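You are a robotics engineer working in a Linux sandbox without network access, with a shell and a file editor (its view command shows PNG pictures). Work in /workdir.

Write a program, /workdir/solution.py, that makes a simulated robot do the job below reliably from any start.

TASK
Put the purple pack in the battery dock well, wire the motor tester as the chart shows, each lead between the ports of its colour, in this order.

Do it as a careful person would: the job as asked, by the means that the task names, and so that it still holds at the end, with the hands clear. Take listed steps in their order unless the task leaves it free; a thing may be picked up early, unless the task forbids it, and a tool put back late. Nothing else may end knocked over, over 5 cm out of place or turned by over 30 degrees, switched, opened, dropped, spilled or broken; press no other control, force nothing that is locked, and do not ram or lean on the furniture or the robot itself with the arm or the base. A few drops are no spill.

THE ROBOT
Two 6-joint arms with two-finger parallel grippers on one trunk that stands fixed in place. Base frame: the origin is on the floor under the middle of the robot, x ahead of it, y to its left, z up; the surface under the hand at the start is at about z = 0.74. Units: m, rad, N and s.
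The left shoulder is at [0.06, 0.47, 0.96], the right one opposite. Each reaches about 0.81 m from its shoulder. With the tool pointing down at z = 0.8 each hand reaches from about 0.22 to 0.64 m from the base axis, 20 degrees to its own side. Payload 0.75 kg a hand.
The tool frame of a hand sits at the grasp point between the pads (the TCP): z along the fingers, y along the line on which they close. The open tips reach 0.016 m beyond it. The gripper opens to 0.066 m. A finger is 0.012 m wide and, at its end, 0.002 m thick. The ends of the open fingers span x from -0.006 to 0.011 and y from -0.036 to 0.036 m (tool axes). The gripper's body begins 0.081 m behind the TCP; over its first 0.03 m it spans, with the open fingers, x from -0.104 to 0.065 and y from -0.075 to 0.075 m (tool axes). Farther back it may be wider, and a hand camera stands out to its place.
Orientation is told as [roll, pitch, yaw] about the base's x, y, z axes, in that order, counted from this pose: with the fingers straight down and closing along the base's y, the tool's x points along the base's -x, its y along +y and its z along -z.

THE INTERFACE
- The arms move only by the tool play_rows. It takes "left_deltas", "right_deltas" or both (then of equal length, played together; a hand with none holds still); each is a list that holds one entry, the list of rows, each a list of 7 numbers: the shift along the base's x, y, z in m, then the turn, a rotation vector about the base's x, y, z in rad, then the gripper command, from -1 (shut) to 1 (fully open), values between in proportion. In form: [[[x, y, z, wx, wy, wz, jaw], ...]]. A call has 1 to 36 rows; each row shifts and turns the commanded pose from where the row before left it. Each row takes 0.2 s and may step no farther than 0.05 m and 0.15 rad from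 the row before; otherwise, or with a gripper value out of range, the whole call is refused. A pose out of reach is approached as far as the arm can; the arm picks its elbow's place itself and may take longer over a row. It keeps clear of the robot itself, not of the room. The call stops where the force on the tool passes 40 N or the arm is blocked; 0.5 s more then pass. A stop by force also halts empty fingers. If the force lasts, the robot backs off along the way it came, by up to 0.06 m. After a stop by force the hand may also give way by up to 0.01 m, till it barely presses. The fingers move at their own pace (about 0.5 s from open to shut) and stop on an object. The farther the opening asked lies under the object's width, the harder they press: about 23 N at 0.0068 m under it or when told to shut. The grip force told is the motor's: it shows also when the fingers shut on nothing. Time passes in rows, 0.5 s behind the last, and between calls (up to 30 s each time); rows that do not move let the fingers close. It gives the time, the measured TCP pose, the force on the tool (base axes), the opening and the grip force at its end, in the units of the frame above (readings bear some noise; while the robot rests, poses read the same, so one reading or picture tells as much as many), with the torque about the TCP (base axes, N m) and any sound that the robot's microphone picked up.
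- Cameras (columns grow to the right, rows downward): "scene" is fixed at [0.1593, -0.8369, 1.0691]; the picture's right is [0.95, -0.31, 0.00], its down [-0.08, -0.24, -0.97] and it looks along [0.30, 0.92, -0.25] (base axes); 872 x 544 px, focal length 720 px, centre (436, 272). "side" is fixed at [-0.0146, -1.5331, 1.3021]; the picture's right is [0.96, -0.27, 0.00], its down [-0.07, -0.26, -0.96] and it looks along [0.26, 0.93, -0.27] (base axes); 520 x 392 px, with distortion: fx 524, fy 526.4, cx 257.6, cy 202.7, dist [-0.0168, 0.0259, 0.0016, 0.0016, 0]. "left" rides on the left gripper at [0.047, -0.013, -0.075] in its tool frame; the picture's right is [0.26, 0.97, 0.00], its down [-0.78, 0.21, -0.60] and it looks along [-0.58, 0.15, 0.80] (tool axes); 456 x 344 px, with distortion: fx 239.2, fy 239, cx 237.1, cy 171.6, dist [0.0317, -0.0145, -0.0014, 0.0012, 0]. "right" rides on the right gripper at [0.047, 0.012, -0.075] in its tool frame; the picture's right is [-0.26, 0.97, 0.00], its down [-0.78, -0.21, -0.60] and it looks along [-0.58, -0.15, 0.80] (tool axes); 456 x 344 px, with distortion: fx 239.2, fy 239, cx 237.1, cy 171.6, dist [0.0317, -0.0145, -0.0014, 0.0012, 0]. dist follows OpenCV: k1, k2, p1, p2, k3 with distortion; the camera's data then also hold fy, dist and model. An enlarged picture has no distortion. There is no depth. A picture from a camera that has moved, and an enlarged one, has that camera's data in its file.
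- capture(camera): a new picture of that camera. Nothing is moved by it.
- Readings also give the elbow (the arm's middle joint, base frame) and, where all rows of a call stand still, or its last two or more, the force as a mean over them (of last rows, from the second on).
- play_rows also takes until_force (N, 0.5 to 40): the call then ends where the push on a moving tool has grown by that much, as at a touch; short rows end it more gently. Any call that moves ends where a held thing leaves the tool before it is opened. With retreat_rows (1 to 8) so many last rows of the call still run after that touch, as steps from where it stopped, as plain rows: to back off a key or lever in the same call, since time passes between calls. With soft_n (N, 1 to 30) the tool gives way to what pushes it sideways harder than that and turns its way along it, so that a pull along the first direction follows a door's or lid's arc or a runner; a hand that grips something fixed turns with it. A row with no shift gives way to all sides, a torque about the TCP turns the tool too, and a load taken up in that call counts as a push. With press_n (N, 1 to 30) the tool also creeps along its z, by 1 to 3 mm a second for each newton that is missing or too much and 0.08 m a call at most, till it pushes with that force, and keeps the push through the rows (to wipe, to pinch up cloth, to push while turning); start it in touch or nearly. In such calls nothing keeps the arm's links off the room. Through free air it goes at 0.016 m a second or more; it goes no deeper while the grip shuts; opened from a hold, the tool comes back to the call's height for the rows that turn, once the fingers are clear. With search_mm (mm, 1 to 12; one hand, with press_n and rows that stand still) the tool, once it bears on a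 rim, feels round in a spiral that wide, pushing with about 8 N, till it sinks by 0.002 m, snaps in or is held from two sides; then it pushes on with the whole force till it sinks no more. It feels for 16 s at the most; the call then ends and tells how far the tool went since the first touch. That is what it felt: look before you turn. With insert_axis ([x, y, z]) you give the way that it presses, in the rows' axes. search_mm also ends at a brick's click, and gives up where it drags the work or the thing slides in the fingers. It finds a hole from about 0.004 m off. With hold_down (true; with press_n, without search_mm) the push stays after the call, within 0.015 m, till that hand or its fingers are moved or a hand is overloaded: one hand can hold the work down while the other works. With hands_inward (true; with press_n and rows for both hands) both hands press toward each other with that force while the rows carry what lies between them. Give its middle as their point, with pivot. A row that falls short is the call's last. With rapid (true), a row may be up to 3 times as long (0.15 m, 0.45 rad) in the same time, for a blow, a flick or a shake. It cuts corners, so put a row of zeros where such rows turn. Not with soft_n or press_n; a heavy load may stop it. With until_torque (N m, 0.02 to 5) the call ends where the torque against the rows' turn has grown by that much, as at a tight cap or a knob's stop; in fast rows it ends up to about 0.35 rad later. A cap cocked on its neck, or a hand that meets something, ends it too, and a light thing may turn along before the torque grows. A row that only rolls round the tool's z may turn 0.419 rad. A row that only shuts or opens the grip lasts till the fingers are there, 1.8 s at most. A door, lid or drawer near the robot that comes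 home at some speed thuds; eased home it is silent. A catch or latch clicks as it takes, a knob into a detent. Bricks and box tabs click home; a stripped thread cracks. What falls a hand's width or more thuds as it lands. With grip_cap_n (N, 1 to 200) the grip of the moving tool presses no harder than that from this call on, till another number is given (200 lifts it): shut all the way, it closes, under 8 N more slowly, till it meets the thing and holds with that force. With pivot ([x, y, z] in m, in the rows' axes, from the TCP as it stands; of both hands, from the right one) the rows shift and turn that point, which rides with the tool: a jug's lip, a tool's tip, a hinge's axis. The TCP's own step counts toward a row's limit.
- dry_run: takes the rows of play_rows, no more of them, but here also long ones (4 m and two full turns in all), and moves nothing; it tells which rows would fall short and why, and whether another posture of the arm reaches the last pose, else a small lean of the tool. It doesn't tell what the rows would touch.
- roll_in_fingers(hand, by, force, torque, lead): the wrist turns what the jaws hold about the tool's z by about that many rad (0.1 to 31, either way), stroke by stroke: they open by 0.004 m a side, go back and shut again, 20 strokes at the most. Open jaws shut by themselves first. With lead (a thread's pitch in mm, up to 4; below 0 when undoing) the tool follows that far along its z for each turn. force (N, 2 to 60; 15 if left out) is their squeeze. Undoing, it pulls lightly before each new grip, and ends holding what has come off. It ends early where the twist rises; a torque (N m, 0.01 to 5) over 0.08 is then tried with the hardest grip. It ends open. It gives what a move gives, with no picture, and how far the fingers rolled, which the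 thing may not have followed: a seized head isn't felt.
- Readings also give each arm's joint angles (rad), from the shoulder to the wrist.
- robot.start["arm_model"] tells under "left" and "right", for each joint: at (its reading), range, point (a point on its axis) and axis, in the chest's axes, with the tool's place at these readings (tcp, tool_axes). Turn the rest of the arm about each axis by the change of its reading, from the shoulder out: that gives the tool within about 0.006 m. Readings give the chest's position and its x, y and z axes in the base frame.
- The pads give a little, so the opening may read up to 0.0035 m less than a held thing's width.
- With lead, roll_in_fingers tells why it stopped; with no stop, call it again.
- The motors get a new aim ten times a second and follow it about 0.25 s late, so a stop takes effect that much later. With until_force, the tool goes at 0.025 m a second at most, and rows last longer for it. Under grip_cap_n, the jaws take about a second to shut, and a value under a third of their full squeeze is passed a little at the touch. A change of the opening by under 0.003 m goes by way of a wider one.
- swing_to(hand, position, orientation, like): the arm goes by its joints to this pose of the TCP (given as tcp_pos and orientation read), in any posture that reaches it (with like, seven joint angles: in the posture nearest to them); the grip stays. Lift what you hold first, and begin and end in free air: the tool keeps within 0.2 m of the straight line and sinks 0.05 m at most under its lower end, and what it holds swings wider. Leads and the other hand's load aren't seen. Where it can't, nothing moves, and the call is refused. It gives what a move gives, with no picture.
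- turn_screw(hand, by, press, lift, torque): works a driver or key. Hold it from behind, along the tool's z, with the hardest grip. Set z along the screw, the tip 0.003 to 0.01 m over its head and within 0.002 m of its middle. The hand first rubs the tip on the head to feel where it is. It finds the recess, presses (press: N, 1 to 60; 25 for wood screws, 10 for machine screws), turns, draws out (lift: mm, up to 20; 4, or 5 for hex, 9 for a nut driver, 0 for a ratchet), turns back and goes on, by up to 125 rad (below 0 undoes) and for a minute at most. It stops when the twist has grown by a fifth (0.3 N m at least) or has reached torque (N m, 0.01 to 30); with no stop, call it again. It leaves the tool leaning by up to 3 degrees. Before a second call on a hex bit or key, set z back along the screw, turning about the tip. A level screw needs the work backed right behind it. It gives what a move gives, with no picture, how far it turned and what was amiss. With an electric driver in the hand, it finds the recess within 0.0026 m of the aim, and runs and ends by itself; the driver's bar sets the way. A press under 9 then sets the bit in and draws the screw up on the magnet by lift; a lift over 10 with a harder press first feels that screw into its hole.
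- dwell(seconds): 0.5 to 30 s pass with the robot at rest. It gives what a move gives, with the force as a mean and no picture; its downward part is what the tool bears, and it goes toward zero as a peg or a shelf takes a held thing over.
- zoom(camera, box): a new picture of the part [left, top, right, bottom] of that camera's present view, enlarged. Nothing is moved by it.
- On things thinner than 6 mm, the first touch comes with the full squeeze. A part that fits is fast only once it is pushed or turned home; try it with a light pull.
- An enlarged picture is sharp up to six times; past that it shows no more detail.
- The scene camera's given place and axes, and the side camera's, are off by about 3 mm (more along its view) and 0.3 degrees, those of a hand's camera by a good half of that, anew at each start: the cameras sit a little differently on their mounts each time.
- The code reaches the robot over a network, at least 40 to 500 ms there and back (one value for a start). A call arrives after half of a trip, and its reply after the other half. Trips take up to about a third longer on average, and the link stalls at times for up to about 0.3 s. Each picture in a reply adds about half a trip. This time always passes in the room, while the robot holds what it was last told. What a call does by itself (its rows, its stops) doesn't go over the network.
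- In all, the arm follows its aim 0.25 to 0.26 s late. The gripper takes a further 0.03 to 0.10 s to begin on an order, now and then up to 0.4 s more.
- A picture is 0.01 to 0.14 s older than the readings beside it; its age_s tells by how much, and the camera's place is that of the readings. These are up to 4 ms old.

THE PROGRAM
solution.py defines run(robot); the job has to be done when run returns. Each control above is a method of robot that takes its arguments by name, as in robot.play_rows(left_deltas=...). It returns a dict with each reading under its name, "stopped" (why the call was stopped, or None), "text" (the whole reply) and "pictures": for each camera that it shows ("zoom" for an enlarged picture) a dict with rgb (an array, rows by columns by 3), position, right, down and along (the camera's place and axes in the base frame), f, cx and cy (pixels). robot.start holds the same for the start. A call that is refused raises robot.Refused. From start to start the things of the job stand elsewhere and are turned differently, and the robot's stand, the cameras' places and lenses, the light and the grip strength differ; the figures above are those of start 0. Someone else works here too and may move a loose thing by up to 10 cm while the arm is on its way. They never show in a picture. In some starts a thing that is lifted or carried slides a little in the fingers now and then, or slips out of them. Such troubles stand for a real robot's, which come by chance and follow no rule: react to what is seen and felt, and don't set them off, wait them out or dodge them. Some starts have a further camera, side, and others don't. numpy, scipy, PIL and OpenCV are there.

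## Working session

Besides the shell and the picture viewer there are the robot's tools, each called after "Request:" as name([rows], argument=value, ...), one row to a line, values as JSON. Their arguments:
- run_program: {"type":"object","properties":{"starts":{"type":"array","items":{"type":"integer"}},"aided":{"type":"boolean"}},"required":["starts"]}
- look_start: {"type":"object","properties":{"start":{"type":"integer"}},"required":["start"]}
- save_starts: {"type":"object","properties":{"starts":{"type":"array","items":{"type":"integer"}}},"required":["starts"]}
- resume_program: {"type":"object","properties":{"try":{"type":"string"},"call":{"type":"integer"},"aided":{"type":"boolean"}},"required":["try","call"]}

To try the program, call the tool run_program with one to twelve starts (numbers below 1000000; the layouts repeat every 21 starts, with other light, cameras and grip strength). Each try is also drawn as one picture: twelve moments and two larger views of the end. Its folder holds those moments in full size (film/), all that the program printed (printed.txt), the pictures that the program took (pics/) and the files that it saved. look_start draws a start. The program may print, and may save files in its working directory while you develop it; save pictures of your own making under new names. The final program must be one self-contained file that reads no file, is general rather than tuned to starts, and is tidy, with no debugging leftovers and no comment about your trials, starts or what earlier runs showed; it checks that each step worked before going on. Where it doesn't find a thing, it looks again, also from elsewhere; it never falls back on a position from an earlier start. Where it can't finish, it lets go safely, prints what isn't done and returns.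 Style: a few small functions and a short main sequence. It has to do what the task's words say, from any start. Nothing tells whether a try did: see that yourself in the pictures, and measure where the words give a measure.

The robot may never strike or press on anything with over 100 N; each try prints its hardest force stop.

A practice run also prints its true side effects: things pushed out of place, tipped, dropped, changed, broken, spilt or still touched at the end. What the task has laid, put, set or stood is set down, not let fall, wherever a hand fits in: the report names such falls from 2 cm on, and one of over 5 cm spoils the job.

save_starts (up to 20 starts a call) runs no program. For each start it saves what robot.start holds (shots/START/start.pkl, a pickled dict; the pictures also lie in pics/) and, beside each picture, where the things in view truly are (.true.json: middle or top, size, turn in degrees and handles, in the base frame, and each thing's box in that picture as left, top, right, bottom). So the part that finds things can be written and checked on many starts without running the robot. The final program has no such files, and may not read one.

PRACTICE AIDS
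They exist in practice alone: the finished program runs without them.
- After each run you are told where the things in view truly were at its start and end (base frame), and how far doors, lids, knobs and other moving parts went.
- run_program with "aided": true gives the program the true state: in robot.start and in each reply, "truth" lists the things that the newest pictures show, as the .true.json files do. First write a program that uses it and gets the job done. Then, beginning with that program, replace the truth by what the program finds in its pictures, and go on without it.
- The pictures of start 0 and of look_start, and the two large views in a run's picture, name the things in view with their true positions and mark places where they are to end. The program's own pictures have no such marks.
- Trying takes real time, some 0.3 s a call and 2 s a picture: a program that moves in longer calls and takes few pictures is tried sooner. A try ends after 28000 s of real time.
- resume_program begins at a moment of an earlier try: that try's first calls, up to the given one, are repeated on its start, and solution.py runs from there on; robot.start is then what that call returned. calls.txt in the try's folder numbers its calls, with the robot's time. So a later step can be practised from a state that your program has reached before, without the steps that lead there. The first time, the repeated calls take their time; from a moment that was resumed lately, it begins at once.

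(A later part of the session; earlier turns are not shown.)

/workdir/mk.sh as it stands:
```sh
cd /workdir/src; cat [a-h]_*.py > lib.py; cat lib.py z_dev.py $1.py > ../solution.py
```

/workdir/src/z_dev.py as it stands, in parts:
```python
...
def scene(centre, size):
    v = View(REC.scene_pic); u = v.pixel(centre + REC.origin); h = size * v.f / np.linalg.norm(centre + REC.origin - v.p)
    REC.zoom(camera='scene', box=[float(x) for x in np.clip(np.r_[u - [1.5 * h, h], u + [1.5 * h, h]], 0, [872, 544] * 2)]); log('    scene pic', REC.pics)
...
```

```bash
cd /workdir/src; sed -n 16,240p b_bench.py; sed -n 110,293p c_plug.py
```

```text
def edge(a, b, left, right, count, ridge=False):
    """Model rows along a level edge (mm): place, direction, colour step from right to left, ridge flag."""
    a, b = mm(*a), mm(*b)
    step = np.log(np.add(PAINT[left], 25.0) / np.add(PAINT[right], 25.0))
    return [[*(a + (b - a) * t), *unit(b - a), *step, ridge] for t in (np.arange(count) + 0.5) / count]


def rectangle(x, y, z, dx, dy, inner, outer, counts, cut=1.5):
    corners = np.array([(x - dx, y - dy, z), (x + dx, y - dy, z), (x + dx, y + dy, z), (x - dx, y + dy, z)])
    rows = []
    for k, (a, b) in enumerate(zip(corners, np.roll(corners, -1, 0))):
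        rows += edge(a + cut * unit(b - a), b - cut * unit(b - a), inner, outer, counts[k % 2])
    return rows


def hole(colour, x, y, z):
    """The rim of a port's hole."""
    if colour == "white":
        return rectangle(x, y, z, 2.55, 6.4, "black", "ring", (1, 3), 0.5)
    rows, radius = [], 3.05 if colour in SUPPLY_ROW else 2.05
    for a in np.arange(8) * np.pi / 4:
        rim, tangent = (x, y, z) + radius * rot_z(a)[:, 0], 0.1 * rot_z(a)[:, 1]
        rows += edge(rim - tangent, rim + tangent, "black", "ring", 1)
    return rows


def bench_model():
    """The mat with its grid, the coloured labels with their ports, the display and the dock."""
    rows = rectangle(-84.55, 172.15, 0, 177.35, 349.75, "mat", "table", (24, 48))
    for x in np.arange(-227.27, 80, 50):
        rows += edge((x, -155, 0), (x, 500, 0), "white", "mat", 80, ridge=True)
    for y in np.arange(-147.95, 510, 50):
        rows += edge((-240, y, 0), (70, y, 0), "white", "mat", 40, ridge=True)
    for colour, x in PORT_ROW.items():
        for box, label, port in (("tester", 187.1, 212), ("motor", 307.2, 282)):
            rows += rectangle(x, label, 34, 7.6, 13.1, colour, box, (4, 6)) + hole(colour, x, port, 34)
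    for colour, x in SUPPLY_ROW.items():
        rows += rectangle(x, 118.05, 34, 6.5, 14.05, colour, "tester", (4, 6)) + hole(colour, x, 92, 34)
    rows += rectangle(-46, 126.1, 34, 9.9, 38, "black", "tester", (4, 14))
    rows += rectangle(0, 0, 3.4, 66, 40, "dock", "mat", (20, 12), 3)
    return np.array(rows)


BENCH = bench_model()


def hidden(points, eye, solids):
    """Which points lie behind one of the boxes, seen from the eye."""
    sight = eye - points
    sight[np.abs(sight) < 1e-9] = 1e-9
    blocked = np.zeros(len(points), bool)
    for box in solids:
        t = np.stack([(box[0::2] - points) / sight, (box[1::2] - points) / sight])
        enter, leave = t.min(0).max(1), t.max(0).min(1)
        blocked |= (leave > np.maximum(enter, 1e-4)) & (enter < 1)
    return blocked


# ---------------------------------------------------------------- locating a camera

class View:
    """A picture with its camera's pose p, R (columns: right, down, along)."""

    def __init__(self, picture):
        self.rgb, self.f = picture["rgb"], picture["f"]
        self.centre = np.array([picture["cx"], picture["cy"]]) - 0.5
        self.p = np.array(picture["position"], float)
        self.R = Rotation.from_matrix(np.array([picture[k] for k in ("right", "down", "along")]).T).as_matrix()
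        self.smooth = cv2.GaussianBlur(self.rgb.astype(np.float32), (0, 0), 0.8)
        self.log = np.log(self.smooth + 25)
        self.free = np.ones(self.rgb.shape[:2], np.float32)

    def within(self, p, R):
        """The same view, told in the frame that has the pose p, R."""
        other = copy.copy(self)
        other.p, other.R = R.T @ (self.p - p), R.T @ self.R
        return other

    def pixel(self, points):
        q = (points - self.p) @ self.R
        return self.centre + self.f * q[..., :2] / np.maximum(q[..., 2:], 1e-4)

    def ray(self, pixels):
        return np.insert((pixels - self.centre) / self.f, 2, 1, -1) @ self.R.T

    def shows(self, points):
        return sample(self.free, self.pixel(points), cv2.BORDER_CONSTANT) > 0.99

    def gradient(self, points, normals):
        """How many pixels each point moves along its normal in the picture, per metre of shift."""
        depth = (points - self.p) @ self.R[:, 2:]
        off_centre = (normals * (self.pixel(points) - self.centre)).sum(1)
        return np.c_[normals * self.f, -off_centre] / depth @ self.R.T


def sample(image, pixels, border=cv2.BORDER_REPLICATE):
    flat = np.clip(pixels.reshape(-1, 2), -9, 9999).astype(np.float32)
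    grid = np.resize(flat, (len(flat) // 512 + 1, 512, 2))
    values = cv2.remap(image, grid, None, cv2.INTER_LINEAR, borderMode=border)
    return values.reshape(-1, *image.shape[2:])[:len(flat)].reshape(*pixels.shape[:-1], *image.shape[2:])


def across(image, pixels, normals, reach):
    """A function that gives the colour profiles along the normals, shifted by up to four pixels."""
    line = pixels[:, None] + normals[:, None] * np.arange(-reach - 4, reach + 5)[:, None]
    tangent = normals[:, None, ::-1] * [-1, 1]
    profile = sum(sample(image, line + side * tangent) for side in (-1.5, 0, 1.5)) / 3
    return lambda shift: profile[:, 4 + shift:profile.shape[1] - 4 + shift]


def edge_responses(view, model, solids, reach):
    """For each visible model point: the match along its normal, its raw strength and the pose Jacobian."""
    model = model[view.shows(model[:, :3])]
    model = model[~hidden(model[:, :3], view.p, solids)]
    points, direction, step, is_ridge = model[:, :3], model[:, 3:6], model[:, None, 6:9], model[:, 9:] > 0
    pixels = view.pixel(points)
    normals = unit(view.pixel(points + direction * 1e-4) - pixels)[:, ::-1] * [-1, 1]
    scale = (normals * (view.pixel(points + np.cross(UP, direction) * 1e-4) - pixels)).sum(1) * 10
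    normals *= np.sign(scale)[:, None]
    at = across(view.log, pixels, normals, reach)
    along = ((at(1) - at(-1)) * unit(step)).sum(2)
    alike = np.clip((unit(at(2) - at(-2)) * unit(step)).sum(2), 0, 1)
    edges = np.tanh(2.5 * along / np.linalg.norm(step, axis=2)) * alike**4
    width = np.clip(np.round(np.abs(scale) / 2 - 0.2), 0, 2).astype(int)[:, None, None]
    a, b = np.choose(width, [at(2), at(3), at(4)]), np.choose(width, [at(-2), at(-3), at(-4)])
    crest = (at(0) - (a + b) / 2)[..., 0]
    on_mat = np.minimum(a[..., 1] - a[..., 0], b[..., 1] - b[..., 0]) > 0
    ridges = np.tanh(12 * (crest - 0.35 * np.abs(a - b)[..., 0])) * on_mat
    g = view.gradient(points, normals)
    match = np.clip(np.where(is_ridge, ridges, edges), 0, 1)
    return match, np.where(is_ridge, crest, along), -np.c_[g, np.cross(points - view.p, g)], is_ridge


def nearest_peaks(match, raw):
    """The offset in pixels of the best nearby peak of each profile, and its weight."""
    reach = match.shape[1] // 2
    offsets, rows = np.arange(-reach, reach + 1), np.arange(len(match))
    peaks = match * (raw >= np.roll(raw, 1, 1)) * (raw >= np.roll(raw, -1, 1)) * (np.abs(offsets) < reach)
    j = np.clip((peaks / (1 + (offsets / reach)**2)).argmax(1), 1, 2 * reach - 1)
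    a, b, c = raw[rows, j - 1], raw[rows, j], raw[rows, j + 1]
    return offsets[j] + np.clip(0.5 * (a - c) / np.minimum(a - 2 * b + c, -1e-6), -0.5, 0.5), peaks[rows, j]


def robust_step(J, offsets, weights, error, information, reach):
    """The pose step that fits the edge offsets, outliers aside: step, final weights and information."""
    step = np.zeros(J.shape[1])
    for scale in (reach / 2, reach / 4, 0.6):
        w = weights / (1 + ((offsets - J @ step) / scale)**2)**2
        H = (J.T * w) @ J + information
        step = np.linalg.solve(H, J.T @ (w * offsets) - information @ error)
    return step, w, H


def polish_camera(view, model, solids, prior, information):
    for reach in (6, 4, 3, 3):
        match, raw, J, _ = edge_responses(view, model, solids, reach)
        error = difference((view.p, view.R), prior)
        step, w, H = robust_step(J, *nearest_peaks(match, raw), error, information, reach)
        view.p, view.R = view.p + step[:3], rot(step[3:]) @ view.R
    return w.sum() - error @ information @ error / 2, view.p, view.R, np.linalg.inv(H)


def locate(view, model, solids, covariance, tries=4):
    """Searches the camera pose at which the model's edges fit: score, p, R and covariance."""
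    view, rng = copy.copy(view), np.random.default_rng(0)
    prior, spread = (view.p, view.R), np.linalg.cholesky(covariance)
    J = edge_responses(view, model, solids, 1)[2]
    if len(J) < 20:
        return 0, *prior, covariance
    reach = int(np.clip(3 * np.median(np.linalg.norm(J @ spread, axis=1)), 6, 90))
    match, _, J, is_ridge = edge_responses(view, model, solids, reach)
    some = rng.permutation(len(J))[:500]
    match, J = (match * (2 - is_ridge))[some].astype(np.float32), J[some] @ spread

    def score(guesses, blur):
        soft = cv2.GaussianBlur(match, (2 * int(3 * blur) + 1, 1), blur)
        soft = np.pad(soft - soft.mean(1)[:, None], ((0, 0), (1, 1)))
        j = np.clip(np.rint(guesses @ J.T).astype(int) + reach + 1, 0, 2 * reach + 2)
        return soft[np.arange(len(J)), j].sum(-1) * blur - (guesses**2).sum(-1) / 2

    guesses, blur = rng.normal(size=(4000, 6)) * 1.2, max(reach / 14, 1)
    guesses = guesses[np.argsort(-score(guesses, blur))[:24]]
    for k in range(6):
        guesses, scores = climb(guesses, lambda g: score(g, max(blur * 0.8**(k + 1), 1)), 0.35 * 0.7**k, rng)
    fits, tried = [], []
    for guess in guesses[np.argsort(-scores)]:
        if len(tried) < tries and all(np.abs(J @ (guess - other)).mean() > 3 for other in tried):
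            tried.append(guess)
            view.p, view.R = prior[0] + (spread @ guess)[:3], rot((spread @ guess)[3:]) @ prior[1]
            fits.append(polish_camera(view, model, solids, prior, np.linalg.inv(covariance)))
    return max(fits, key=lambda fit: fit[0])


def climb(guesses, score, step, rng, count=60):
    """Moves each guess to the best of its random neighbours."""
    near = guesses[:, None] + rng.normal(size=(len(guesses), count, guesses.shape[1])) * step
    near[:, 0] = guesses
    scores = score(near)
    return near[np.arange(len(near)), scores.argmax(1)], scores.max(1)


def greenness(rgb):
    r, g, b = np.log(rgb.astype(np.float32) + 10).transpose(2, 0, 1)
    return np.clip((g - np.maximum(r, b - 0.05) - 0.02) / 0.08, 0, 1)


def find_bench(picture):
    """The bench frame's origin in the base frame, from a picture that shows the mat, and the fit's score."""
    view, cell = View(picture), 4 * MM
    floor = np.stack(np.meshgrid(np.arange(0, 0.9, cell), np.arange(-0.7, 0.9, cell), TABLE, indexing="ij"), -1)[:, :, 0]
    green = (sample(greenness(view.rgb), view.pixel(floor)) - 0.15) * view.shows(floor)
    size = np.round((MAT[1::2] - MAT[0::2]) / cell).astype(int)
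    cover = cv2.boxFilter(green, -1, (size[1], size[0]), normalize=False, borderType=cv2.BORDER_CONSTANT)
    origin = floor.reshape(-1, 3)[cover.argmax()] - np.r_[(MAT[1::2] + MAT[0::2]) / 2, 0]
    spread = np.diag([0.015, 0.02, 0.004, 0.006, 0.006, 0.006])
    score, eye, _, _ = locate(view.within(origin, np.eye(3)), BENCH, SOLIDS, spread**2, 6)
    return view.p - eye, score



def template(colour):
    """Groups of points (along, sideways): the body and the tail, then four that lie outside the plug."""
    wide = SHAPES[colour] is USB
    side = 10.5 if wide else 8.5
    groups = [itertools.product((-8, -3, 2, 7, 12), (-3.8, 0, 3.8)), [(z, 0) for z in (-13, -16, -20, -24)],
              [(z, side) for z in (-7, -1, 5, 11)], [(z, -side) for z in (-7, -1, 5, 11)],
              [(-15, -6.5), (-15, 6.5), (-22, -5.5), (-22, 5.5)], [(26 if wide else 17.5, y) for y in (-4.5, -3, 3, 4.5)]]
    groups = [list(group) for group in groups]
    return np.concatenate(groups) * MM, np.repeat(np.eye(6), [len(group) for group in groups], 0)


def direction(azimuth, dip):
    return np.stack([np.cos(azimuth) * np.cos(dip), np.sin(azimuth) * np.cos(dip), -np.sin(dip)], -1)


def ground(points, solids):
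    """The height of what lies under each point."""
    x, y = points[..., :1], points[..., 1:2]
    inside = (x > solids[:, 0]) & (x < solids[:, 1]) & (y > solids[:, 2]) & (y < solids[:, 3])
    return (inside * solids[:, 5]).max(-1)


def template_score(guesses, colour, views, maps, solids):
    """Rates guesses (x, y, z, azimuth, dip) by their colours in the views that show them, and by how they rest."""
    points, groups = template(colour)
    flat = guesses.reshape(-1, 5)
    p, axis = flat[:, :3], direction(flat[:, 3], flat[:, 4])
    total, seen = np.zeros(len(p)), np.full(len(p), 0.2 * np.sqrt(len(views)))
    for view, layers in zip(views, maps):
        i = np.flatnonzero(view.shows(p))
        side = unit(np.cross(axis[i], p[i] - view.p))
        places = p[i, None] + axis[i, None] * points[:, :1] + side[:, None] * points[:, 1:]
        values = sample(layers, view.pixel(places), cv2.BORDER_CONSTANT)
        sums, counts = values[..., 0] @ groups, values[..., 1] @ groups
        mean = (sums + 0.1) / (counts + 0.3)
        fit = 0.75 * mean[:, 0] + 0.25 * mean[:, 1] - 0.35 * mean[:, 2:].max(1) - 0.65 * mean[:, 2:].mean(1)
        weight = (counts[:, 0] / groups[:, 0].sum())**3 * ~hidden(p[i], view.p, solids)
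        total[i] += (fit - 0.25) * weight
        seen[i] += weight
    ends = p[:, None] + axis[:, None] * [[REAR], [FRONT], [22 * MM]]
    air = (ends[..., 2] - ground(ends, solids) - mm(5, 5, 1)).min(1)
    total -= 0.08 * ramp(air, 0, 0.03) + ramp(air, -0.001, -0.008) + 0.06 * np.abs(flat[:, 4])
    return (total / seen).reshape(guesses.shape[:-1])


def blobs(view, layers, count=7):
    """Rays to the patches that are as thick as a plug's body."""
    radius = 4 * MM * view.f / view.p[2]
    core, halo = (cv2.GaussianBlur(layers[..., 0], (0, 0), radius * k) for k in (0.7, 2.5))
    strength = core - 0.8 * halo
    peaks = np.argwhere((strength > 0.1) & (strength == cv2.dilate(strength, np.ones((int(4 * radius) | 1,) * 2))))
    return view.ray(peaks[np.argsort(-strength[tuple(peaks.T)])[:count], ::-1].astype(float))


def find_plugs(views, colour, solids, lookalikes, region):
    """The plugs of this colour that the views show within the region (least and greatest x and y)."""
    maps, rng = [colour_map(view, colour, lookalikes) for view in views], np.random.default_rng(0)
    poses = np.array(list(itertools.product(mm(5.5, 13, 21, 30, 40), np.arange(20) * np.pi / 10, (0, 0.4, 0.8, 1.2))))
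    seeds = []

    def score(guesses):
        return template_score(guesses, colour, views, maps, solids)

    for view, layers in zip(views, maps):
        for ray in blobs(view, layers):
            p = view.p + ray * (poses[:, :1] - view.p[2]) / min(ray[2], -1e-3)
            guesses = np.c_[p, poses[:, 1:]][((p[:, :2] > region[0::2]) & (p[:, :2] < region[1::2])).all(1)]
            if len(guesses):
                seeds += list(guesses[np.argsort(-score(guesses))[:3]])
    if not seeds:
        return []
    guesses = np.array(seeds)
    for k in range(8):
        guesses, scores = climb(guesses, score, np.array([0.003, 0.003, 0.003, 0.2, 0.15]) * 0.78**k, rng)
        guesses, scores = guesses[np.argsort(-scores)], np.sort(scores)[::-1]
        rivals = np.tril(np.linalg.norm(guesses[:, None, :3] - guesses[:, :3], axis=2) < 0.02, -1).sum(1)
        keep = np.flatnonzero(rivals < (6 if k < 7 else 1))[:36]
        guesses, scores = guesses[keep], scores[keep]
    return [Plug(colour, guess[:3], frame(direction(*guess[3:]), rot_z(guess[3])[:, 1]), value)
            for guess, value in zip(guesses, scores) if value > 0.12]


def outline(view, plug, spacing=1.2 * MM):
    """Points on the plug's silhouette, their outward normals in the picture, and their weights."""
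    parts = [plug.p + vertices @ plug.R.T for vertices in SHAPES[plug.colour]]
    hulls = [part[cv2.convexHull(np.float32(view.pixel(part)), returnPoints=False)[:, 0]] for part in parts]
    polygons = [view.pixel(hull) for hull in hulls]
    sides = [np.roll(polygon, -1, 0) - polygon for polygon in polygons]
    normals = [unit(side)[:, ::-1] * [1, -1] for side in sides]
    pitch, found = spacing * view.f / np.linalg.norm(plug.p - view.p), []
    for k, hull in enumerate(hulls):
        run = np.r_[0, np.cumsum(np.linalg.norm(sides[k], axis=1))]
        where = np.interp(np.arange(pitch / 2, run[-1], pitch), run, np.arange(len(run)))
        i = where.astype(int) % len(hull)
        points = hull[i] + (np.roll(hull, -1, 0) - hull)[i] * (where % 1)[:, None]
        keep = np.ones(len(points), bool)
        for other in {0, 1, 2} - {k}:
            outside = ((view.pixel(points)[:, None] - polygons[other]) * normals[other]).sum(2).max(1)
            keep &= outside > pitch / 4
        found.append(np.c_[points, normals[k][i], np.full(len(i), 0.5 if k == 2 else 1)][keep])
    found = np.concatenate(found)
    return found[:, :3], found[:, 3:5], found[:, 5]


def contrast(view, pixels, normals, reach):
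    """How clear a colour step there is along each normal, and its raw strength."""
    at = across(view.smooth, pixels, normals, reach)
    step, level = at(1) - at(-1), (at(1) + at(-1)) / 2 + 25
    relative = step / level
    clear = np.linalg.norm(relative - 0.6 * relative.mean(2, keepdims=True), axis=2)
    return np.tanh(clear / 0.1), np.linalg.norm(step - 0.6 * step.mean(2, keepdims=True), axis=2)


def polish_plug(plug, views, prior, spread):
    """Fits the silhouette to the edges; `spread` is the prior's, in the plug's own axes."""
    axes = np.kron(np.eye(2), prior.R)
    information = axes @ np.diag(1 / np.square(spread)) @ axes.T
    for reach in (6, 4, 3, 3):
        rows, possible = [], 0
        for view in views:
            points, normals, weights = outline(view, plug)
            offsets, clear = nearest_peaks(*contrast(view, view.pixel(points), normals, reach))
            g, weights = view.gradient(points, normals), weights * view.shows(points)
            rows.append(np.c_[g, np.cross(points - plug.p, g), offsets, clear * weights])
            possible += weights.sum()
        rows, error = np.concatenate(rows), difference((plug.p, plug.R), (prior.p, prior.R))
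        step, w, _ = robust_step(rows[:, :6], rows[:, 6], rows[:, 7], error, information, reach)
        plug = Plug(plug.colour, plug.p + step[:3], rot(step[3:]) @ plug.R)
    plug.score = (w.sum() - error @ information @ error / 2) / (possible + 10)
    return plug


def edge_field(view):
    """How clearly each pixel lies on an edge, as a vector at twice the angle of the edge's normal."""
    steps = [cv2.Sobel(view.log, cv2.CV_32F, *order, ksize=1) for order in ((1, 0), (0, 1))]
    dx, dy = (step - 0.6 * step.mean(2, keepdims=True) for step in steps)
    energy = (dx * dx + dy * dy).sum(2) + 0.06**2
    return np.dstack([(dx * dx - dy * dy).sum(2), 2 * (dx * dy).sum(2)]) * (view.free / energy)[..., None]


def fit_plug(views, expected, spread):
    """The best outline fit near the expected pose; `spread` is its uncertainty in the plug's own axes."""
    rng, fields = np.random.default_rng(0), [edge_field(view) for view in views]
    outlines = [outline(view, expected) for view in views]

    def poses(guesses):
        steps = guesses.reshape(-1, 6) * spread
        return expected.p + steps[:, :3] @ expected.R.T, expected.R @ rot(steps[:, 3:])

    def score(guesses, blur):
        (p, R), total = poses(guesses), 0
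        for view, edges, (points, normals, weights) in zip(views, fields, outlines):
            places = p[:, None] + (points - expected.p) @ expected.R @ R.transpose(0, 2, 1)
            soft = cv2.GaussianBlur(edges, (0, 0), max(blur * view.f / np.linalg.norm(expected.p - view.p), 0.5))
            wanted = np.c_[normals[:, 0]**2 - normals[:, 1]**2, 2 * normals[:, 0] * normals[:, 1]]
            total += np.maximum((sample(soft, view.pixel(places)) * wanted).sum(2), 0) @ weights
        return total.reshape(guesses.shape[:-1]) - (guesses**2).sum(-1) / 4

    guesses = rng.normal(size=(4000, 6))
    guesses = guesses[np.argsort(-score(guesses, 0.4 * MM))[:30]]
    for k in range(7):
        guesses, scores = climb(guesses, lambda g: score(g, 0.35 * MM * 0.8**k), 0.3 * 0.72**k, rng)
    starts = [Plug(expected.colour, p, R) for p, R in zip(*poses(guesses[np.argsort(-scores)[:30 // len(views)]]))]
    return max((polish_plug(start, views, expected, spread) for start in starts), key=lambda fit: fit.score)


# ---------------------------------------------------------------- seeing the pack

def pack_model():
    """The top of the pack; x points to its PLUS end and z = 0 is its underside."""
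    rows = rectangle(0, 0, 25, 10.2, 21.3, "white", "purple", (6, 16))
    for beside in ("mat", "shade"):
        rows += rectangle(0, 0, 25, 48, 23.5, "purple", beside, (20, 10), 3)
    for colour, side in (("red", 1), ("black", -1)):
        rows += rectangle(19.5 * side, 0, 25, 5.5, 14, colour, "purple", (4, 12)) + hole(colour, 35 * side, 0, 25)
    return np.array(rows)


PACK = pack_model()
PACK_PATCHES = dict(purple=((-44, -29, 29, 44), (-19, -9, 9, 19)), white=((-7, 7), (-19, -9, 9, 19)),
                    red=((16, 23), (-12, -4, 4, 12)), black=((-16, -23), (-12, -4, 4, 12)))
```

```bash
cd /workdir/src; mkdir -p ../dev/old32; cp [a-h]_*.py z_dev.py ../dev/old32/; sh /workdir/mk.sh x6; tail -3 ../solution.py; python3 - <<'E'
import cv2,glob,numpy as np
ims=[]
for n in (0,4,9,13,17,119):
    im=cv2.imread(glob.glob('/workdir/shots/%d/pics/*scene.png'%n)[0]); ims.append(cv2.resize(im,None,fx=.7,fy=.7,interpolation=cv2.INTER_AREA))
h=min(i.shape[0] for i in ims); w=min(i.shape[1] for i in ims); ims=[i[:h,:w] for i in ims]
cv2.imwrite('/workdir/v/b.png',np.vstack([np.hstack(ims[:3]),np.hstack(ims[3:])]))
E
```

```text
def run(robot):
    _run(Recorder(robot))
trace('wire_all', lambda r, b: scene(mm(-30, 170, 30), .2))
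```

Request:
run_program(starts=[63,64,65,66,67,68,69,70,71,72,73,80], aided=true)

```text
start 63: the program ran to its end; ended at 1113 s after 729 calls; force stops 0; side effects: none; picture: runs/033_start63/film.png
truly, at the start (base frame, m): purple pack middle [0.51, -0.28, 0.752], turned 152.0 degrees; battery dock well top [0.542, -0.152, 0.744], turned -90.0 degrees; blue lead middle [0.432, 0.115, 0.743]; blue plug middle [0.402, 0.228, 0.746], turned 13.0 degrees; blue plug middle [0.456, 0.001, 0.746], turned -166.0 degrees; yellow lead middle [0.445, -0.235, 0.743]; yellow plug middle [0.468, -0.121, 0.746], turned -13.0 degrees; yellow plug middle [0.415, -0.348, 0.746], turned 167.0 degrees; orange lead middle [0.442, 0.239, 0.743]; orange plug middle [0.436, 0.355, 0.746], turned 1.0 degrees; orange plug middle [0.446, 0.122, 0.746], turned -175.0 degrees; white lead middle [0.388, -0.059, 0.743]; white plug middle [0.381, 0.055, 0.744], turned 2.0 degrees; white plug middle [0.389, -0.173, 0.744], turned -178.0 degrees; red lead middle [0.298, 0.144, 0.743]; red plug middle [0.288, 0.258, 0.746], turned 3.0 degrees
truly, at the end (base frame, m): purple pack middle [0.541, -0.153, 0.756], turned -90.0 degrees; battery dock well top [0.542, -0.152, 0.744], turned -90.0 degrees; blue lead middle [0.495, 0.119, 0.818]; blue plug middle [0.494, 0.13, 0.784], turned 137.0 degrees; blue plug middle [0.494, 0.061, 0.784], turned -89.0 degrees; yellow lead middle [0.526, 0.109, 0.807]; yellow plug middle [0.526, 0.13, 0.784], turned 92.0 degrees; yellow plug middle [0.526, 0.06, 0.784], turned -88.0 degrees; orange lead middle [0.559, 0.113, 0.813]; orange plug middle [0.558, 0.13, 0.784], turned 90.0 degrees; orange plug middle [0.558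, 0.06, 0.784], turned 2.0 degrees; white lead middle [0.586, 0.076, 0.82]; white plug middle [0.59, 0.061, 0.786], turned 91.0 degrees; white plug middle [0.59, 0.131, 0.786], turned 90.0 degrees; red lead middle [0.562, -0.092, 0.817]; red plug middle [0.576, -0.153, 0.781], turned 88.0 degrees

start 64: the program ran to its end; ended at 1281 s after 717 calls; force stops 0; side effects: none; picture: runs/033_start64/film.png
truly, at the start (base frame, m): purple pack middle [0.521, -0.236, 0.752], turned -72.0 degrees; battery dock well top [0.542, -0.102, 0.744], turned -90.0 degrees; blue lead middle [0.454, 0.181, 0.743]; blue plug middle [0.442, 0.296, 0.746], turned 6.0 degrees; blue plug middle [0.457, 0.064, 0.746], turned -175.0 degrees; yellow lead middle [0.44, -0.174, 0.743]; yellow plug middle [0.428, -0.058, 0.746], turned 4.0 degrees; yellow plug middle [0.446, -0.29, 0.746], turned -176.0 degrees; orange lead middle [0.395, 0.206, 0.743]; orange plug middle [0.384, 0.322, 0.746], turned 3.0 degrees; orange plug middle [0.401, 0.089, 0.746], turned -176.0 degrees; white lead middle [0.341, -0.053, 0.743]; white plug middle [0.293, 0.05, 0.744], turned 23.0 degrees; white plug middle [0.383, -0.159, 0.744], turned -157.0 degrees; red lead middle [0.395, 0.309, 0.745]; red plug middle [0.387, 0.42, 0.746], turned 11.0 degrees
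truly, at the end (base frame, m): purple pack middle [0.541, -0.103, 0.756], turned -90.0 degrees; battery dock well top [0.542, -0.102, 0.744], turned -90.0 degrees; blue lead middle [0.493, 0.162, 0.805]; blue plug middle [0.494, 0.18, 0.784], turned 91.0 degrees; blue plug middle [0.494, 0.11, 0.784], turned -43.0 degrees; yellow lead middle [0.525, 0.159, 0.806]; yellow plug middle [0.526, 0.18, 0.784], turned 91.0 degrees; yellow plug middle [0.526, 0.11, 0.784], turned -88.0 degrees; orange lead middle [0.559, 0.163, 0.813]; orange plug middle [0.558, 0.18, 0.784], turned 92.0 degrees; orange plug middle [0.558, 0.11, 0.784], turned 2.0 degrees; white lead middle [0.588, 0.126, 0.82]; white plug middle [0.59, 0.11, 0.786], turned 90.0 degrees; white plug middle [0.59, 0.181, 0.786], turned 92.0 degrees; red lead middle [0.566, -0.042, 0.813]; red plug middle [0.576, -0.104, 0.781], turned 44.0 degrees

start 65: the program ran to its end; ended at 1099 s after 794 calls; force stops 0; side effects: none; picture: runs/033_start65/film.png
truly, at the start (base frame, m): purple pack middle [0.511, -0.237, 0.752], turned -167.0 degrees; battery dock well top [0.542, -0.102, 0.744], turned -90.0 degrees; blue lead middle [0.451, 0.217, 0.743]; blue plug middle [0.445, 0.334, 0.746], turned 1.0 degrees; blue plug middle [0.451, 0.101, 0.746], turned -179.0 degrees; yellow lead middle [0.42, -0.078, 0.743]; yellow plug middle [0.413, 0.038, 0.746], turned 2.0 degrees; yellow plug middle [0.421, -0.195, 0.746], turned -178.0 degrees; orange lead middle [0.385, 0.26, 0.743]; orange plug middle [0.376, 0.376, 0.746], turned 3.0 degrees; orange plug middle [0.388, 0.144, 0.746], turned -177.0 degrees; white lead middle [0.365, -0.098, 0.743]; white plug middle [0.35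, 0.015, 0.744], turned 6.0 degrees; white plug middle [0.374, -0.212, 0.744], turned -174.0 degrees; red lead middle [0.343, 0.312, 0.743]; red plug middle [0.338, 0.426, 0.746], turned 1.0 degrees
truly, at the end (base frame, m): purple pack middle [0.541, -0.102, 0.756], turned -90.0 degrees; battery dock well top [0.542, -0.102, 0.744], turned -90.0 degrees; blue lead middle [0.494, 0.162, 0.807]; blue plug middle [0.494, 0.18, 0.784], turned 90.0 degrees; blue plug middle [0.494, 0.11, 0.784], turned -90.0 degrees; yellow lead middle [0.526, 0.16, 0.808]; yellow plug middle [0.526, 0.18, 0.784], turned 91.0 degrees; yellow plug middle [0.526, 0.11, 0.784], turned -43.0 degrees; orange lead middle [0.56, 0.162, 0.811]; orange plug middle [0.558, 0.11, 0.784], turned 3.0 degrees; orange plug middle [0.558, 0.18, 0.784], turned 91.0 degrees; white lead middle [0.58, 0.13, 0.821]; white plug middle [0.59, 0.11, 0.786], turned 90.0 degrees; white plug middle [0.59, 0.181, 0.786], turned -90.0 degrees; red lead middle [0.567, -0.042, 0.812]; red plug middle [0.576, -0.102, 0.781], turned 42.0 degrees
Setback in wire_next: the fingers have not shut on the plug alone
Setback in wire_next: no pose to plug in from

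start 66: the program ran to its end; ended at 1117 s after 745 calls; force stops 0; side effects: none; picture: runs/033_start66/film.png
truly, at the start (base frame, m): purple pack middle [0.466, -0.237, 0.752], turned 43.0 degrees; battery dock well top [0.492, -0.102, 0.744], turned -90.0 degrees; blue lead middle [0.393, 0.28, 0.743]; blue plug middle [0.391, 0.397, 0.746], turned -1.0 degrees; blue plug middle [0.389, 0.164, 0.746], turned 179.0 degrees; yellow lead middle [0.385, -0.033, 0.743]; yellow plug middle [0.39, 0.083, 0.746], turned -4.0 degrees; yellow plug middle [0.373, -0.149, 0.746], turned 176.0 degrees; orange lead middle [0.313, 0.263, 0.743]; orange plug middle [0.325, 0.379, 0.746], turned -7.0 degrees; orange plug middle [0.294, 0.148, 0.746], turned 173.0 degrees; white lead middle [0.356, -0.164, 0.743]; white plug middle [0.346, -0.05, 0.744], turned 3.0 degrees; white plug middle [0.359, -0.278, 0.744], turned -177.0 degrees; red lead middle [0.262, 0.198, 0.743]; red plug middle [0.285, 0.31, 0.746], turned -13.0 degrees
truly, at the end (base frame, m): purple pack middle [0.491, -0.102, 0.756], turned -90.0 degrees; battery dock well top [0.492, -0.102, 0.744], turned -90.0 degrees; blue lead middle [0.444, 0.163, 0.809]; blue plug middle [0.444, 0.18, 0.784], turned 91.0 degrees; blue plug middle [0.444, 0.11, 0.784], turned -44.0 degrees; yellow lead middle [0.476, 0.159, 0.808]; yellow plug middle [0.476, 0.18, 0.784], turned 92.0 degrees; yellow plug middle [0.476, 0.11, 0.784], turned -89.0 degrees; orange lead middle [0.51, 0.164, 0.815]; orange plug middle [0.508, 0.18, 0.784], turned 91.0 degrees; orange plug middle [0.508, 0.11, 0.784], turned 2.0 degrees; white lead middle [0.538, 0.126, 0.818]; white plug middle [0.54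, 0.11, 0.786], turned 91.0 degrees; white plug middle [0.54, 0.18, 0.786], turned 91.0 degrees; red lead middle [0.507, -0.042, 0.819]; red plug middle [0.51, -0.01, 0.786], turned 178.0 degrees
Setback in wire_next: the plug is not where it was

start 67: the program ran to its end; ended at 1009 s after 719 calls; force stops 0; side effects: none; picture: runs/033_start67/film.png
truly, at the start (base frame, m): purple pack middle [0.473, -0.302, 0.752], turned -122.0 degrees; battery dock well top [0.492, -0.152, 0.744], turned -90.0 degrees; blue lead middle [0.41, 0.225, 0.743]; blue plug middle [0.418, 0.342, 0.746], turned -11.0 degrees; blue plug middle [0.404, 0.109, 0.746], turned 177.0 degrees; yellow lead middle [0.377, -0.134, 0.743]; yellow plug middle [0.382, -0.018, 0.746], turned -4.0 degrees; yellow plug middle [0.365, -0.25, 0.746], turned 176.0 degrees; orange lead middle [0.335, 0.167, 0.743]; orange plug middle [0.318, 0.282, 0.746], turned 7.0 degrees; orange plug middle [0.345, 0.051, 0.746], turned -173.0 degrees; white lead middle [0.312, -0.215, 0.743]; white plug middle [0.295, -0.102, 0.744], turned 5.0 degrees; white plug middle [0.325, -0.328, 0.744], turned -171.0 degrees; red lead middle [0.264, 0.146, 0.743]; red plug middle [0.274, 0.259, 0.746], turned -7.0 degrees
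truly, at the end (base frame, m): purple pack middle [0.492, -0.15, 0.756], turned -90.0 degrees; battery dock well top [0.492, -0.152, 0.744], turned -90.0 degrees; blue lead middle [0.445, 0.114, 0.808]; blue plug middle [0.444, 0.13, 0.784], turned 88.0 degrees; blue plug middle [0.444, 0.06, 0.784], turned 1.0 degrees; yellow lead middle [0.477, 0.11, 0.808]; yellow plug middle [0.476, 0.13, 0.784], turned 91.0 degrees; yellow plug middle [0.476, 0.06, 0.784], turned -88.0 degrees; orange lead middle [0.511, 0.113, 0.814]; orange plug middle [0.508, 0.06, 0.784], turned 2.0 degrees; orange plug middle [0.508, 0.13, 0.784], turned 91.0 degrees; white lead middle [0.538, 0.076, 0.82]; white plug middle [0.54, 0.061, 0.786], turned 91.0 degrees; white plug middle [0.54, 0.131, 0.786], turned 92.0 degrees; red lead middle [0.514, -0.089, 0.815]; red plug middle [0.527, -0.151, 0.781], turned 89.0 degrees
Setback in dock_pack: the pack is not where it was

start 68: the program ran to its end; ended at 1354 s after 734 calls; force stops 0; side effects: none; picture: runs/033_start68/film.png
truly, at the start (base frame, m): purple pack middle [0.542, -0.203, 0.752], turned -108.0 degrees; battery dock well top [0.492, -0.102, 0.744], turned -90.0 degrees; blue lead middle [0.377, 0.199, 0.743]; blue plug middle [0.398, 0.313, 0.746], turned -12.0 degrees; blue plug middle [0.35, 0.085, 0.746], turned 168.0 degrees; yellow lead middle [0.39, -0.015, 0.743]; yellow plug middle [0.398, 0.101, 0.746], turned -5.0 degrees; yellow plug middle [0.376, -0.131, 0.746], turned 175.0 degrees; orange lead middle [0.323, 0.281, 0.743]; orange plug middle [0.317, 0.397, 0.746], turned 1.0 degrees; orange plug middle [0.322, 0.164, 0.746], turned -179.0 degrees; white lead middle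 [0.313, -0.013, 0.743]; white plug middle [0.315, 0.101, 0.744], turned -3.0 degrees; white plug middle [0.304, -0.126, 0.744], turned 177.0 degrees; red lead middle [0.27, 0.26, 0.743]; red plug middle [0.261, 0.374, 0.746], turned 3.0 degrees
truly, at the end (base frame, m): purple pack middle [0.491, -0.103, 0.756], turned -90.0 degrees; battery dock well top [0.492, -0.102, 0.744], turned -90.0 degrees; blue lead middle [0.446, 0.163, 0.808]; blue plug middle [0.444, 0.11, 0.784], turned 0.0 degrees; blue plug middle [0.444, 0.18, 0.784], turned 90.0 degrees; yellow lead middle [0.476, 0.16, 0.807]; yellow plug middle [0.476, 0.18, 0.784], turned 90.0 degrees; yellow plug middle [0.476, 0.11, 0.784], turned -44.0 degrees; orange lead middle [0.51, 0.163, 0.813]; orange plug middle [0.508, 0.11, 0.784], turned 3.0 degrees; orange plug middle [0.508, 0.18, 0.784], turned 91.0 degrees; white lead middle [0.539, 0.125, 0.82]; white plug middle [0.54, 0.11, 0.786], turned 91.0 degrees; white plug middle [0.54, 0.18, 0.786], turned 91.0 degrees; red lead middle [0.511, -0.041, 0.811]; red plug middle [0.525, -0.103, 0.781], turned 90.0 degrees
Setback in dock_pack: the pack is not between the fingers

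start 69: the program ran to its end; ended at 1300 s after 760 calls; force stops 0; side effects: none; picture: runs/033_start69/film.png
truly, at the start (base frame, m): purple pack middle [0.535, -0.209, 0.752], turned 137.0 degrees; battery dock well top [0.492, -0.102, 0.744], turned -90.0 degrees; blue lead middle [0.385, 0.277, 0.745]; blue plug middle [0.408, 0.391, 0.746], turned -12.0 degrees; blue plug middle [0.356, 0.164, 0.746], turned 170.0 degrees; yellow lead middle [0.38, -0.162, 0.744]; yellow plug middle [0.396, -0.046, 0.746], turned -10.0 degrees; yellow plug middle [0.357, -0.276, 0.746], turned 171.0 degrees; orange lead middle [0.371, 0.242, 0.743]; orange plug middle [0.343, 0.355, 0.746], turned 9.0 degrees; orange plug middle [0.399, 0.129, 0.746], turned -165.0 degrees; white lead middle [0.387, -0.116, 0.743]; white plug middle [0.325, -0.02, 0.744], turned 31.0 degrees; white plug middle [0.443, -0.215, 0.744], turned -149.0 degrees; red lead middle [0.283, 0.232, 0.743]; red plug middle [0.29, 0.346, 0.746], turned -5.0 degrees
truly, at the end (base frame, m): purple pack middle [0.49, -0.103, 0.756], turned -90.0 degrees; battery dock well top [0.492, -0.102, 0.744], turned -90.0 degrees; blue lead middle [0.444, 0.161, 0.805]; blue plug middle [0.444, 0.11, 0.784], turned 48.0 degrees; blue plug middle [0.444, 0.18, 0.784], turned 91.0 degrees; yellow lead middle [0.477, 0.161, 0.808]; yellow plug middle [0.476, 0.18, 0.784], turned -179.0 degrees; yellow plug middle [0.476, 0.11, 0.784], turned -133.0 degrees; orange lead middle [0.51, 0.164, 0.814]; orange plug middle [0.508, 0.18, 0.784], turned 91.0 degrees; orange plug middle [0.508, 0.11, 0.784], turned 2.0 degrees; white lead middle [0.539, 0.126, 0.819]; white plug middle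 [0.541, 0.11, 0.786], turned 91.0 degrees; white plug middle [0.54, 0.181, 0.786], turned 90.0 degrees; red lead middle [0.515, -0.043, 0.814]; red plug middle [0.51, -0.011, 0.786], turned 90.0 degrees
Setback in wire_next: no pose to grasp from
Setback in wire_next: no pose to grasp from

start 70: the program ran to its end; ended at 1204 s after 762 calls; force stops 0; side effects: none; picture: runs/033_start70/film.png
truly, at the start (base frame, m): purple pack middle [0.572, -0.163, 0.752], turned 50.0 degrees; battery dock well top [0.542, -0.052, 0.744], turned -90.0 degrees; blue lead middle [0.459, 0.317, 0.743]; blue plug middle [0.459, 0.433, 0.746], turned -2.0 degrees; blue plug middle [0.453, 0.2, 0.746], turned 178.0 degrees; yellow lead middle [0.462, -0.087, 0.743]; yellow plug middle [0.438, 0.028, 0.746], turned 9.0 degrees; yellow plug middle [0.481, -0.202, 0.746], turned -169.0 degrees; orange lead middle [0.379, 0.266, 0.745]; orange plug middle [0.348, 0.378, 0.746], turned 18.0 degrees; orange plug middle [0.385, 0.151, 0.746], turned 178.0 degrees; white lead middle [0.42, -0.013, 0.743]; white plug middle [0.437, 0.1, 0.744], turned -11.0 degrees; white plug middle [0.397, -0.125, 0.744], turned 170.0 degrees; red lead middle [0.378, 0.275, 0.743]; red plug middle [0.405, 0.385, 0.746], turned -7.0 degrees
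truly, at the end (base frame, m): purple pack middle [0.541, -0.053, 0.756], turned -90.0 degrees; battery dock well top [0.542, -0.052, 0.744], turned -90.0 degrees; blue lead middle [0.493, 0.213, 0.807]; blue plug middle [0.494, 0.23, 0.784], turned 92.0 degrees; blue plug middle [0.494, 0.16, 0.784], turned 1.0 degrees; yellow lead middle [0.526, 0.208, 0.805]; yellow plug middle [0.526, 0.23, 0.784], turned 92.0 degrees; yellow plug middle [0.526, 0.16, 0.784], turned -90.0 degrees; orange lead middle [0.561, 0.214, 0.814]; orange plug middle [0.558, 0.16, 0.784], turned 2.0 degrees; orange plug middle [0.558, 0.23, 0.784], turned 92.0 degrees; white lead middle [0.589, 0.176, 0.82]; white plug middle [0.59, 0.16, 0.786], turned 91.0 degrees; white plug middle [0.59, 0.231, 0.786], turned 92.0 degrees; red lead middle [0.564, 0.007, 0.807]; red plug middle [0.576, -0.053, 0.781], turned 89.0 degrees
Setback in wire_next: the plug sits askew in the fingers

start 71: the program ran to its end; ended at 1553 s after 1016 calls; force stops 0; side effects: none; picture: runs/033_start71/film.png
truly, at the start (base frame, m): purple pack middle [0.506, -0.129, 0.752], turned 15.0 degrees; battery dock well top [0.542, -0.002, 0.744], turned -90.0 degrees; blue lead middle [0.417, 0.322, 0.743]; blue plug middle [0.415, 0.438, 0.746], turned 0.0 degrees; blue plug middle [0.413, 0.205, 0.746], turned 180.0 degrees; yellow lead middle [0.426, -0.006, 0.744]; yellow plug middle [0.429, 0.11, 0.746], turned -3.0 degrees; yellow plug middle [0.417, -0.123, 0.746], turned 178.0 degrees; orange lead middle [0.343, 0.32, 0.745]; orange plug middle [0.338, 0.436, 0.746], turned 0.0 degrees; orange plug middle [0.34, 0.203, 0.746], turned 179.0 degrees; white lead middle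 [0.374, 0.025, 0.743]; white plug middle [0.367, 0.139, 0.744], turned 2.0 degrees; white plug middle [0.374, -0.089, 0.744], turned -178.0 degrees; red lead middle [0.368, 0.417, 0.743]; red plug middle [0.401, 0.525, 0.746], turned -10.0 degrees
truly, at the end (base frame, m): purple pack middle [0.54, -0.002, 0.756], turned -90.0 degrees; battery dock well top [0.542, -0.002, 0.744], turned -90.0 degrees; blue lead middle [0.495, 0.263, 0.809]; blue plug middle [0.494, 0.21, 0.784], turned 1.0 degrees; blue plug middle [0.494, 0.28, 0.784], turned 111.0 degrees; yellow lead middle [0.526, 0.26, 0.806]; yellow plug middle [0.526, 0.28, 0.784], turned 101.0 degrees; yellow plug middle [0.526, 0.21, 0.784], turned -78.0 degrees; orange lead middle [0.558, 0.264, 0.813]; orange plug middle [0.558, 0.21, 0.784], turned 13.0 degrees; orange plug middle [0.558, 0.28, 0.784], turned 102.0 degrees; white lead middle [0.6, 0.241, 0.831]; white plug middle [0.59, 0.21, 0.786], turned 90.0 degrees; white plug middle [0.59, 0.28, 0.786], turned -89.0 degrees; red lead middle [0.568, 0.061, 0.814]; red plug middle [0.576, -0.002, 0.781], turned 34.0 degrees
Setback in wire_next: no pose to plug in from
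Setback in wire_next: no pose to plug in from
Setback in wire_next: no pose to plug in from
Setback in wire_next: no plug within reach
Setback in wire_next: no plug within reach
Setback in wire_next: no plug within reach

start 72: the program ran to its end; ended at 1021 s after 735 calls; force stops 0; side effects: none; picture: runs/033_start72/film.png
truly, at the start (base frame, m): purple pack middle [0.6, -0.262, 0.752], turned -137.0 degrees; battery dock well top [0.492, -0.152, 0.744], turned -90.0 degrees; blue lead middle [0.379, 0.185, 0.743]; blue plug middle [0.372, 0.302, 0.746], turned 2.0 degrees; blue plug middle [0.38, 0.069, 0.746], turned -178.0 degrees; yellow lead middle [0.356, -0.17, 0.743]; yellow plug middle [0.359, -0.053, 0.746], turned -3.0 degrees; yellow plug middle [0.348, -0.286, 0.746], turned 177.0 degrees; orange lead middle [0.335, 0.213, 0.743]; orange plug middle [0.334, 0.33, 0.746], turned -1.0 degrees; orange plug middle [0.329, 0.097, 0.746], turned 179.0 degrees; white lead middle [0.306, -0.152, 0.743]; white plug middle [0.293, -0.039, 0.744], turned 5.0 degrees; white plug middle [0.313, -0.266, 0.744], turned -175.0 degrees; red lead middle [0.255, 0.235, 0.743]; red plug middle [0.233, 0.347, 0.746], turned 10.0 degrees
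truly, at the end (base frame, m): purple pack middle [0.491, -0.151, 0.756], turned -90.0 degrees; battery dock well top [0.492, -0.152, 0.744], turned -90.0 degrees; blue lead middle [0.446, 0.114, 0.809]; blue plug middle [0.444, 0.06, 0.784], turned 1.0 degrees; blue plug middle [0.444, 0.13, 0.784], turned 91.0 degrees; yellow lead middle [0.476, 0.109, 0.806]; yellow plug middle [0.476, 0.13, 0.784], turned 92.0 degrees; yellow plug middle [0.476, 0.06, 0.784], turned -89.0 degrees; orange lead middle [0.51, 0.113, 0.814]; orange plug middle [0.508, 0.13, 0.784], turned 90.0 degrees; orange plug middle [0.508, 0.06, 0.784], turned 1.0 degrees; white lead middle [0.538, 0.075, 0.817]; white plug middle [0.54, 0.06, 0.786], turned 91.0 degrees; white plug middle [0.54, 0.13, 0.786], turned 91.0 degrees; red lead middle [0.509, -0.091, 0.817]; red plug middle [0.526, -0.152, 0.781], turned 115.0 degrees

start 73: the program ran to its end; ended at 1328 s after 775 calls; force stops 0; side effects: none; picture: runs/033_start73/film.png
truly, at the start (base frame, m): purple pack middle [0.511, -0.244, 0.752], turned 137.0 degrees; battery dock well top [0.492, -0.152, 0.744], turned -90.0 degrees; blue lead middle [0.377, 0.072, 0.744]; blue plug middle [0.347, 0.185, 0.746], turned -158.0 degrees; blue plug middle [0.403, -0.041, 0.746], turned 9.0 degrees; yellow lead middle [0.366, -0.098, 0.743]; yellow plug middle [0.351, 0.018, 0.746], turned 6.0 degrees; yellow plug middle [0.374, -0.214, 0.746], turned -174.0 degrees; orange lead middle [0.269, 0.242, 0.747]; orange plug middle [0.341, 0.333, 0.746], turned -37.0 degrees; orange plug middle [0.189, 0.158, 0.744], turned 134.0 degrees; white lead middle [0.35, -0.185, 0.743]; white plug middle [0.345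, -0.071, 0.744], turned 1.0 degrees; white plug middle [0.348, -0.299, 0.744], turned -179.0 degrees; red lead middle [0.272, 0.182, 0.743]; red plug middle [0.243, 0.293, 0.746], turned 13.0 degrees
truly, at the end (base frame, m): purple pack middle [0.491, -0.152, 0.756], turned -90.0 degrees; battery dock well top [0.492, -0.152, 0.744], turned -90.0 degrees; blue lead middle [0.445, 0.111, 0.805]; blue plug middle [0.444, 0.13, 0.784], turned -44.0 degrees; blue plug middle [0.444, 0.06, 0.784], turned 92.0 degrees; yellow lead middle [0.477, 0.11, 0.808]; yellow plug middle [0.476, 0.13, 0.784], turned 92.0 degrees; yellow plug middle [0.476, 0.06, 0.784], turned -88.0 degrees; orange lead middle [0.513, 0.107, 0.81]; orange plug middle [0.508, 0.13, 0.784], turned -43.0 degrees; orange plug middle [0.508, 0.06, 0.784], turned 4.0 degrees; white lead middle [0.538, 0.075, 0.819]; white plug middle [0.541, 0.06, 0.786], turned 91.0 degrees; white plug middle [0.54, 0.13, 0.786], turned 91.0 degrees; red lead middle [0.51, -0.09, 0.816]; red plug middle [0.525, -0.152, 0.781], turned 89.0 degrees
Setback in wire_next: stopped in row 9 (left hand): the held thing left the tool; the commanded pose is now the measured one

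start 80: the program ran to its end; ended at 1344 s after 822 calls; force stops 0; side effects: none; picture: runs/033_start80/film.png
truly, at the start (base frame, m): purple pack middle [0.456, -0.315, 0.752], turned -90.0 degrees; battery dock well top [0.492, -0.202, 0.744], turned -90.0 degrees; blue lead middle [0.372, 0.173, 0.743]; blue plug middle [0.371, 0.289, 0.746], turned -1.0 degrees; blue plug middle [0.366, 0.056, 0.746], turned 179.0 degrees; yellow lead middle [0.392, -0.257, 0.743]; yellow plug middle [0.396, -0.14, 0.746], turned -4.0 degrees; yellow plug middle [0.382, -0.373, 0.746], turned 176.0 degrees; orange lead middle [0.382, 0.012, 0.743]; orange plug middle [0.406, 0.126, 0.746], turned -14.0 degrees; orange plug middle [0.351, -0.1, 0.746], turned 166.0 degrees; white lead middle [0.307, -0.209, 0.743]; white plug middle [0.31, -0.095, 0.744], turned -3.0 degrees; white plug middle [0.297, -0.323, 0.744], turned 177.0 degrees; red lead middle [0.229, 0.036, 0.743]; red plug middle [0.227, 0.15, 0.746], turned -1.0 degrees
truly, at the end (base frame, m): purple pack middle [0.491, -0.203, 0.756], turned -90.0 degrees; battery dock well top [0.492, -0.202, 0.744], turned -90.0 degrees; blue lead middle [0.445, 0.064, 0.807]; blue plug middle [0.444, 0.01, 0.784], turned 1.0 degrees; blue plug middle [0.444, 0.08, 0.784], turned 96.0 degrees; yellow lead middle [0.474, 0.059, 0.808]; yellow plug middle [0.476, 0.08, 0.784], turned 93.0 degrees; yellow plug middle [0.476, 0.01, 0.784], turned -88.0 degrees; orange lead middle [0.507, 0.066, 0.821]; orange plug middle [0.508, 0.01, 0.784], turned 49.0 degrees; orange plug middle [0.508, 0.08, 0.784], turned 92.0 degrees; white lead middle [0.531, 0.025, 0.82]; white plug middle [0.54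, 0.01, 0.786], turned 89.0 degrees; white plug middle [0.54, 0.08, 0.786], turned 91.0 degrees; red lead middle [0.512, -0.141, 0.815]; red plug middle [0.525, -0.203, 0.781], turned 89.0 degrees
Setback in wire_next: no pose to grasp from
Setback in wire_next: the fingers have not shut on the plug alone
Setback in wire_next: something keeps the fingers from the plug
```

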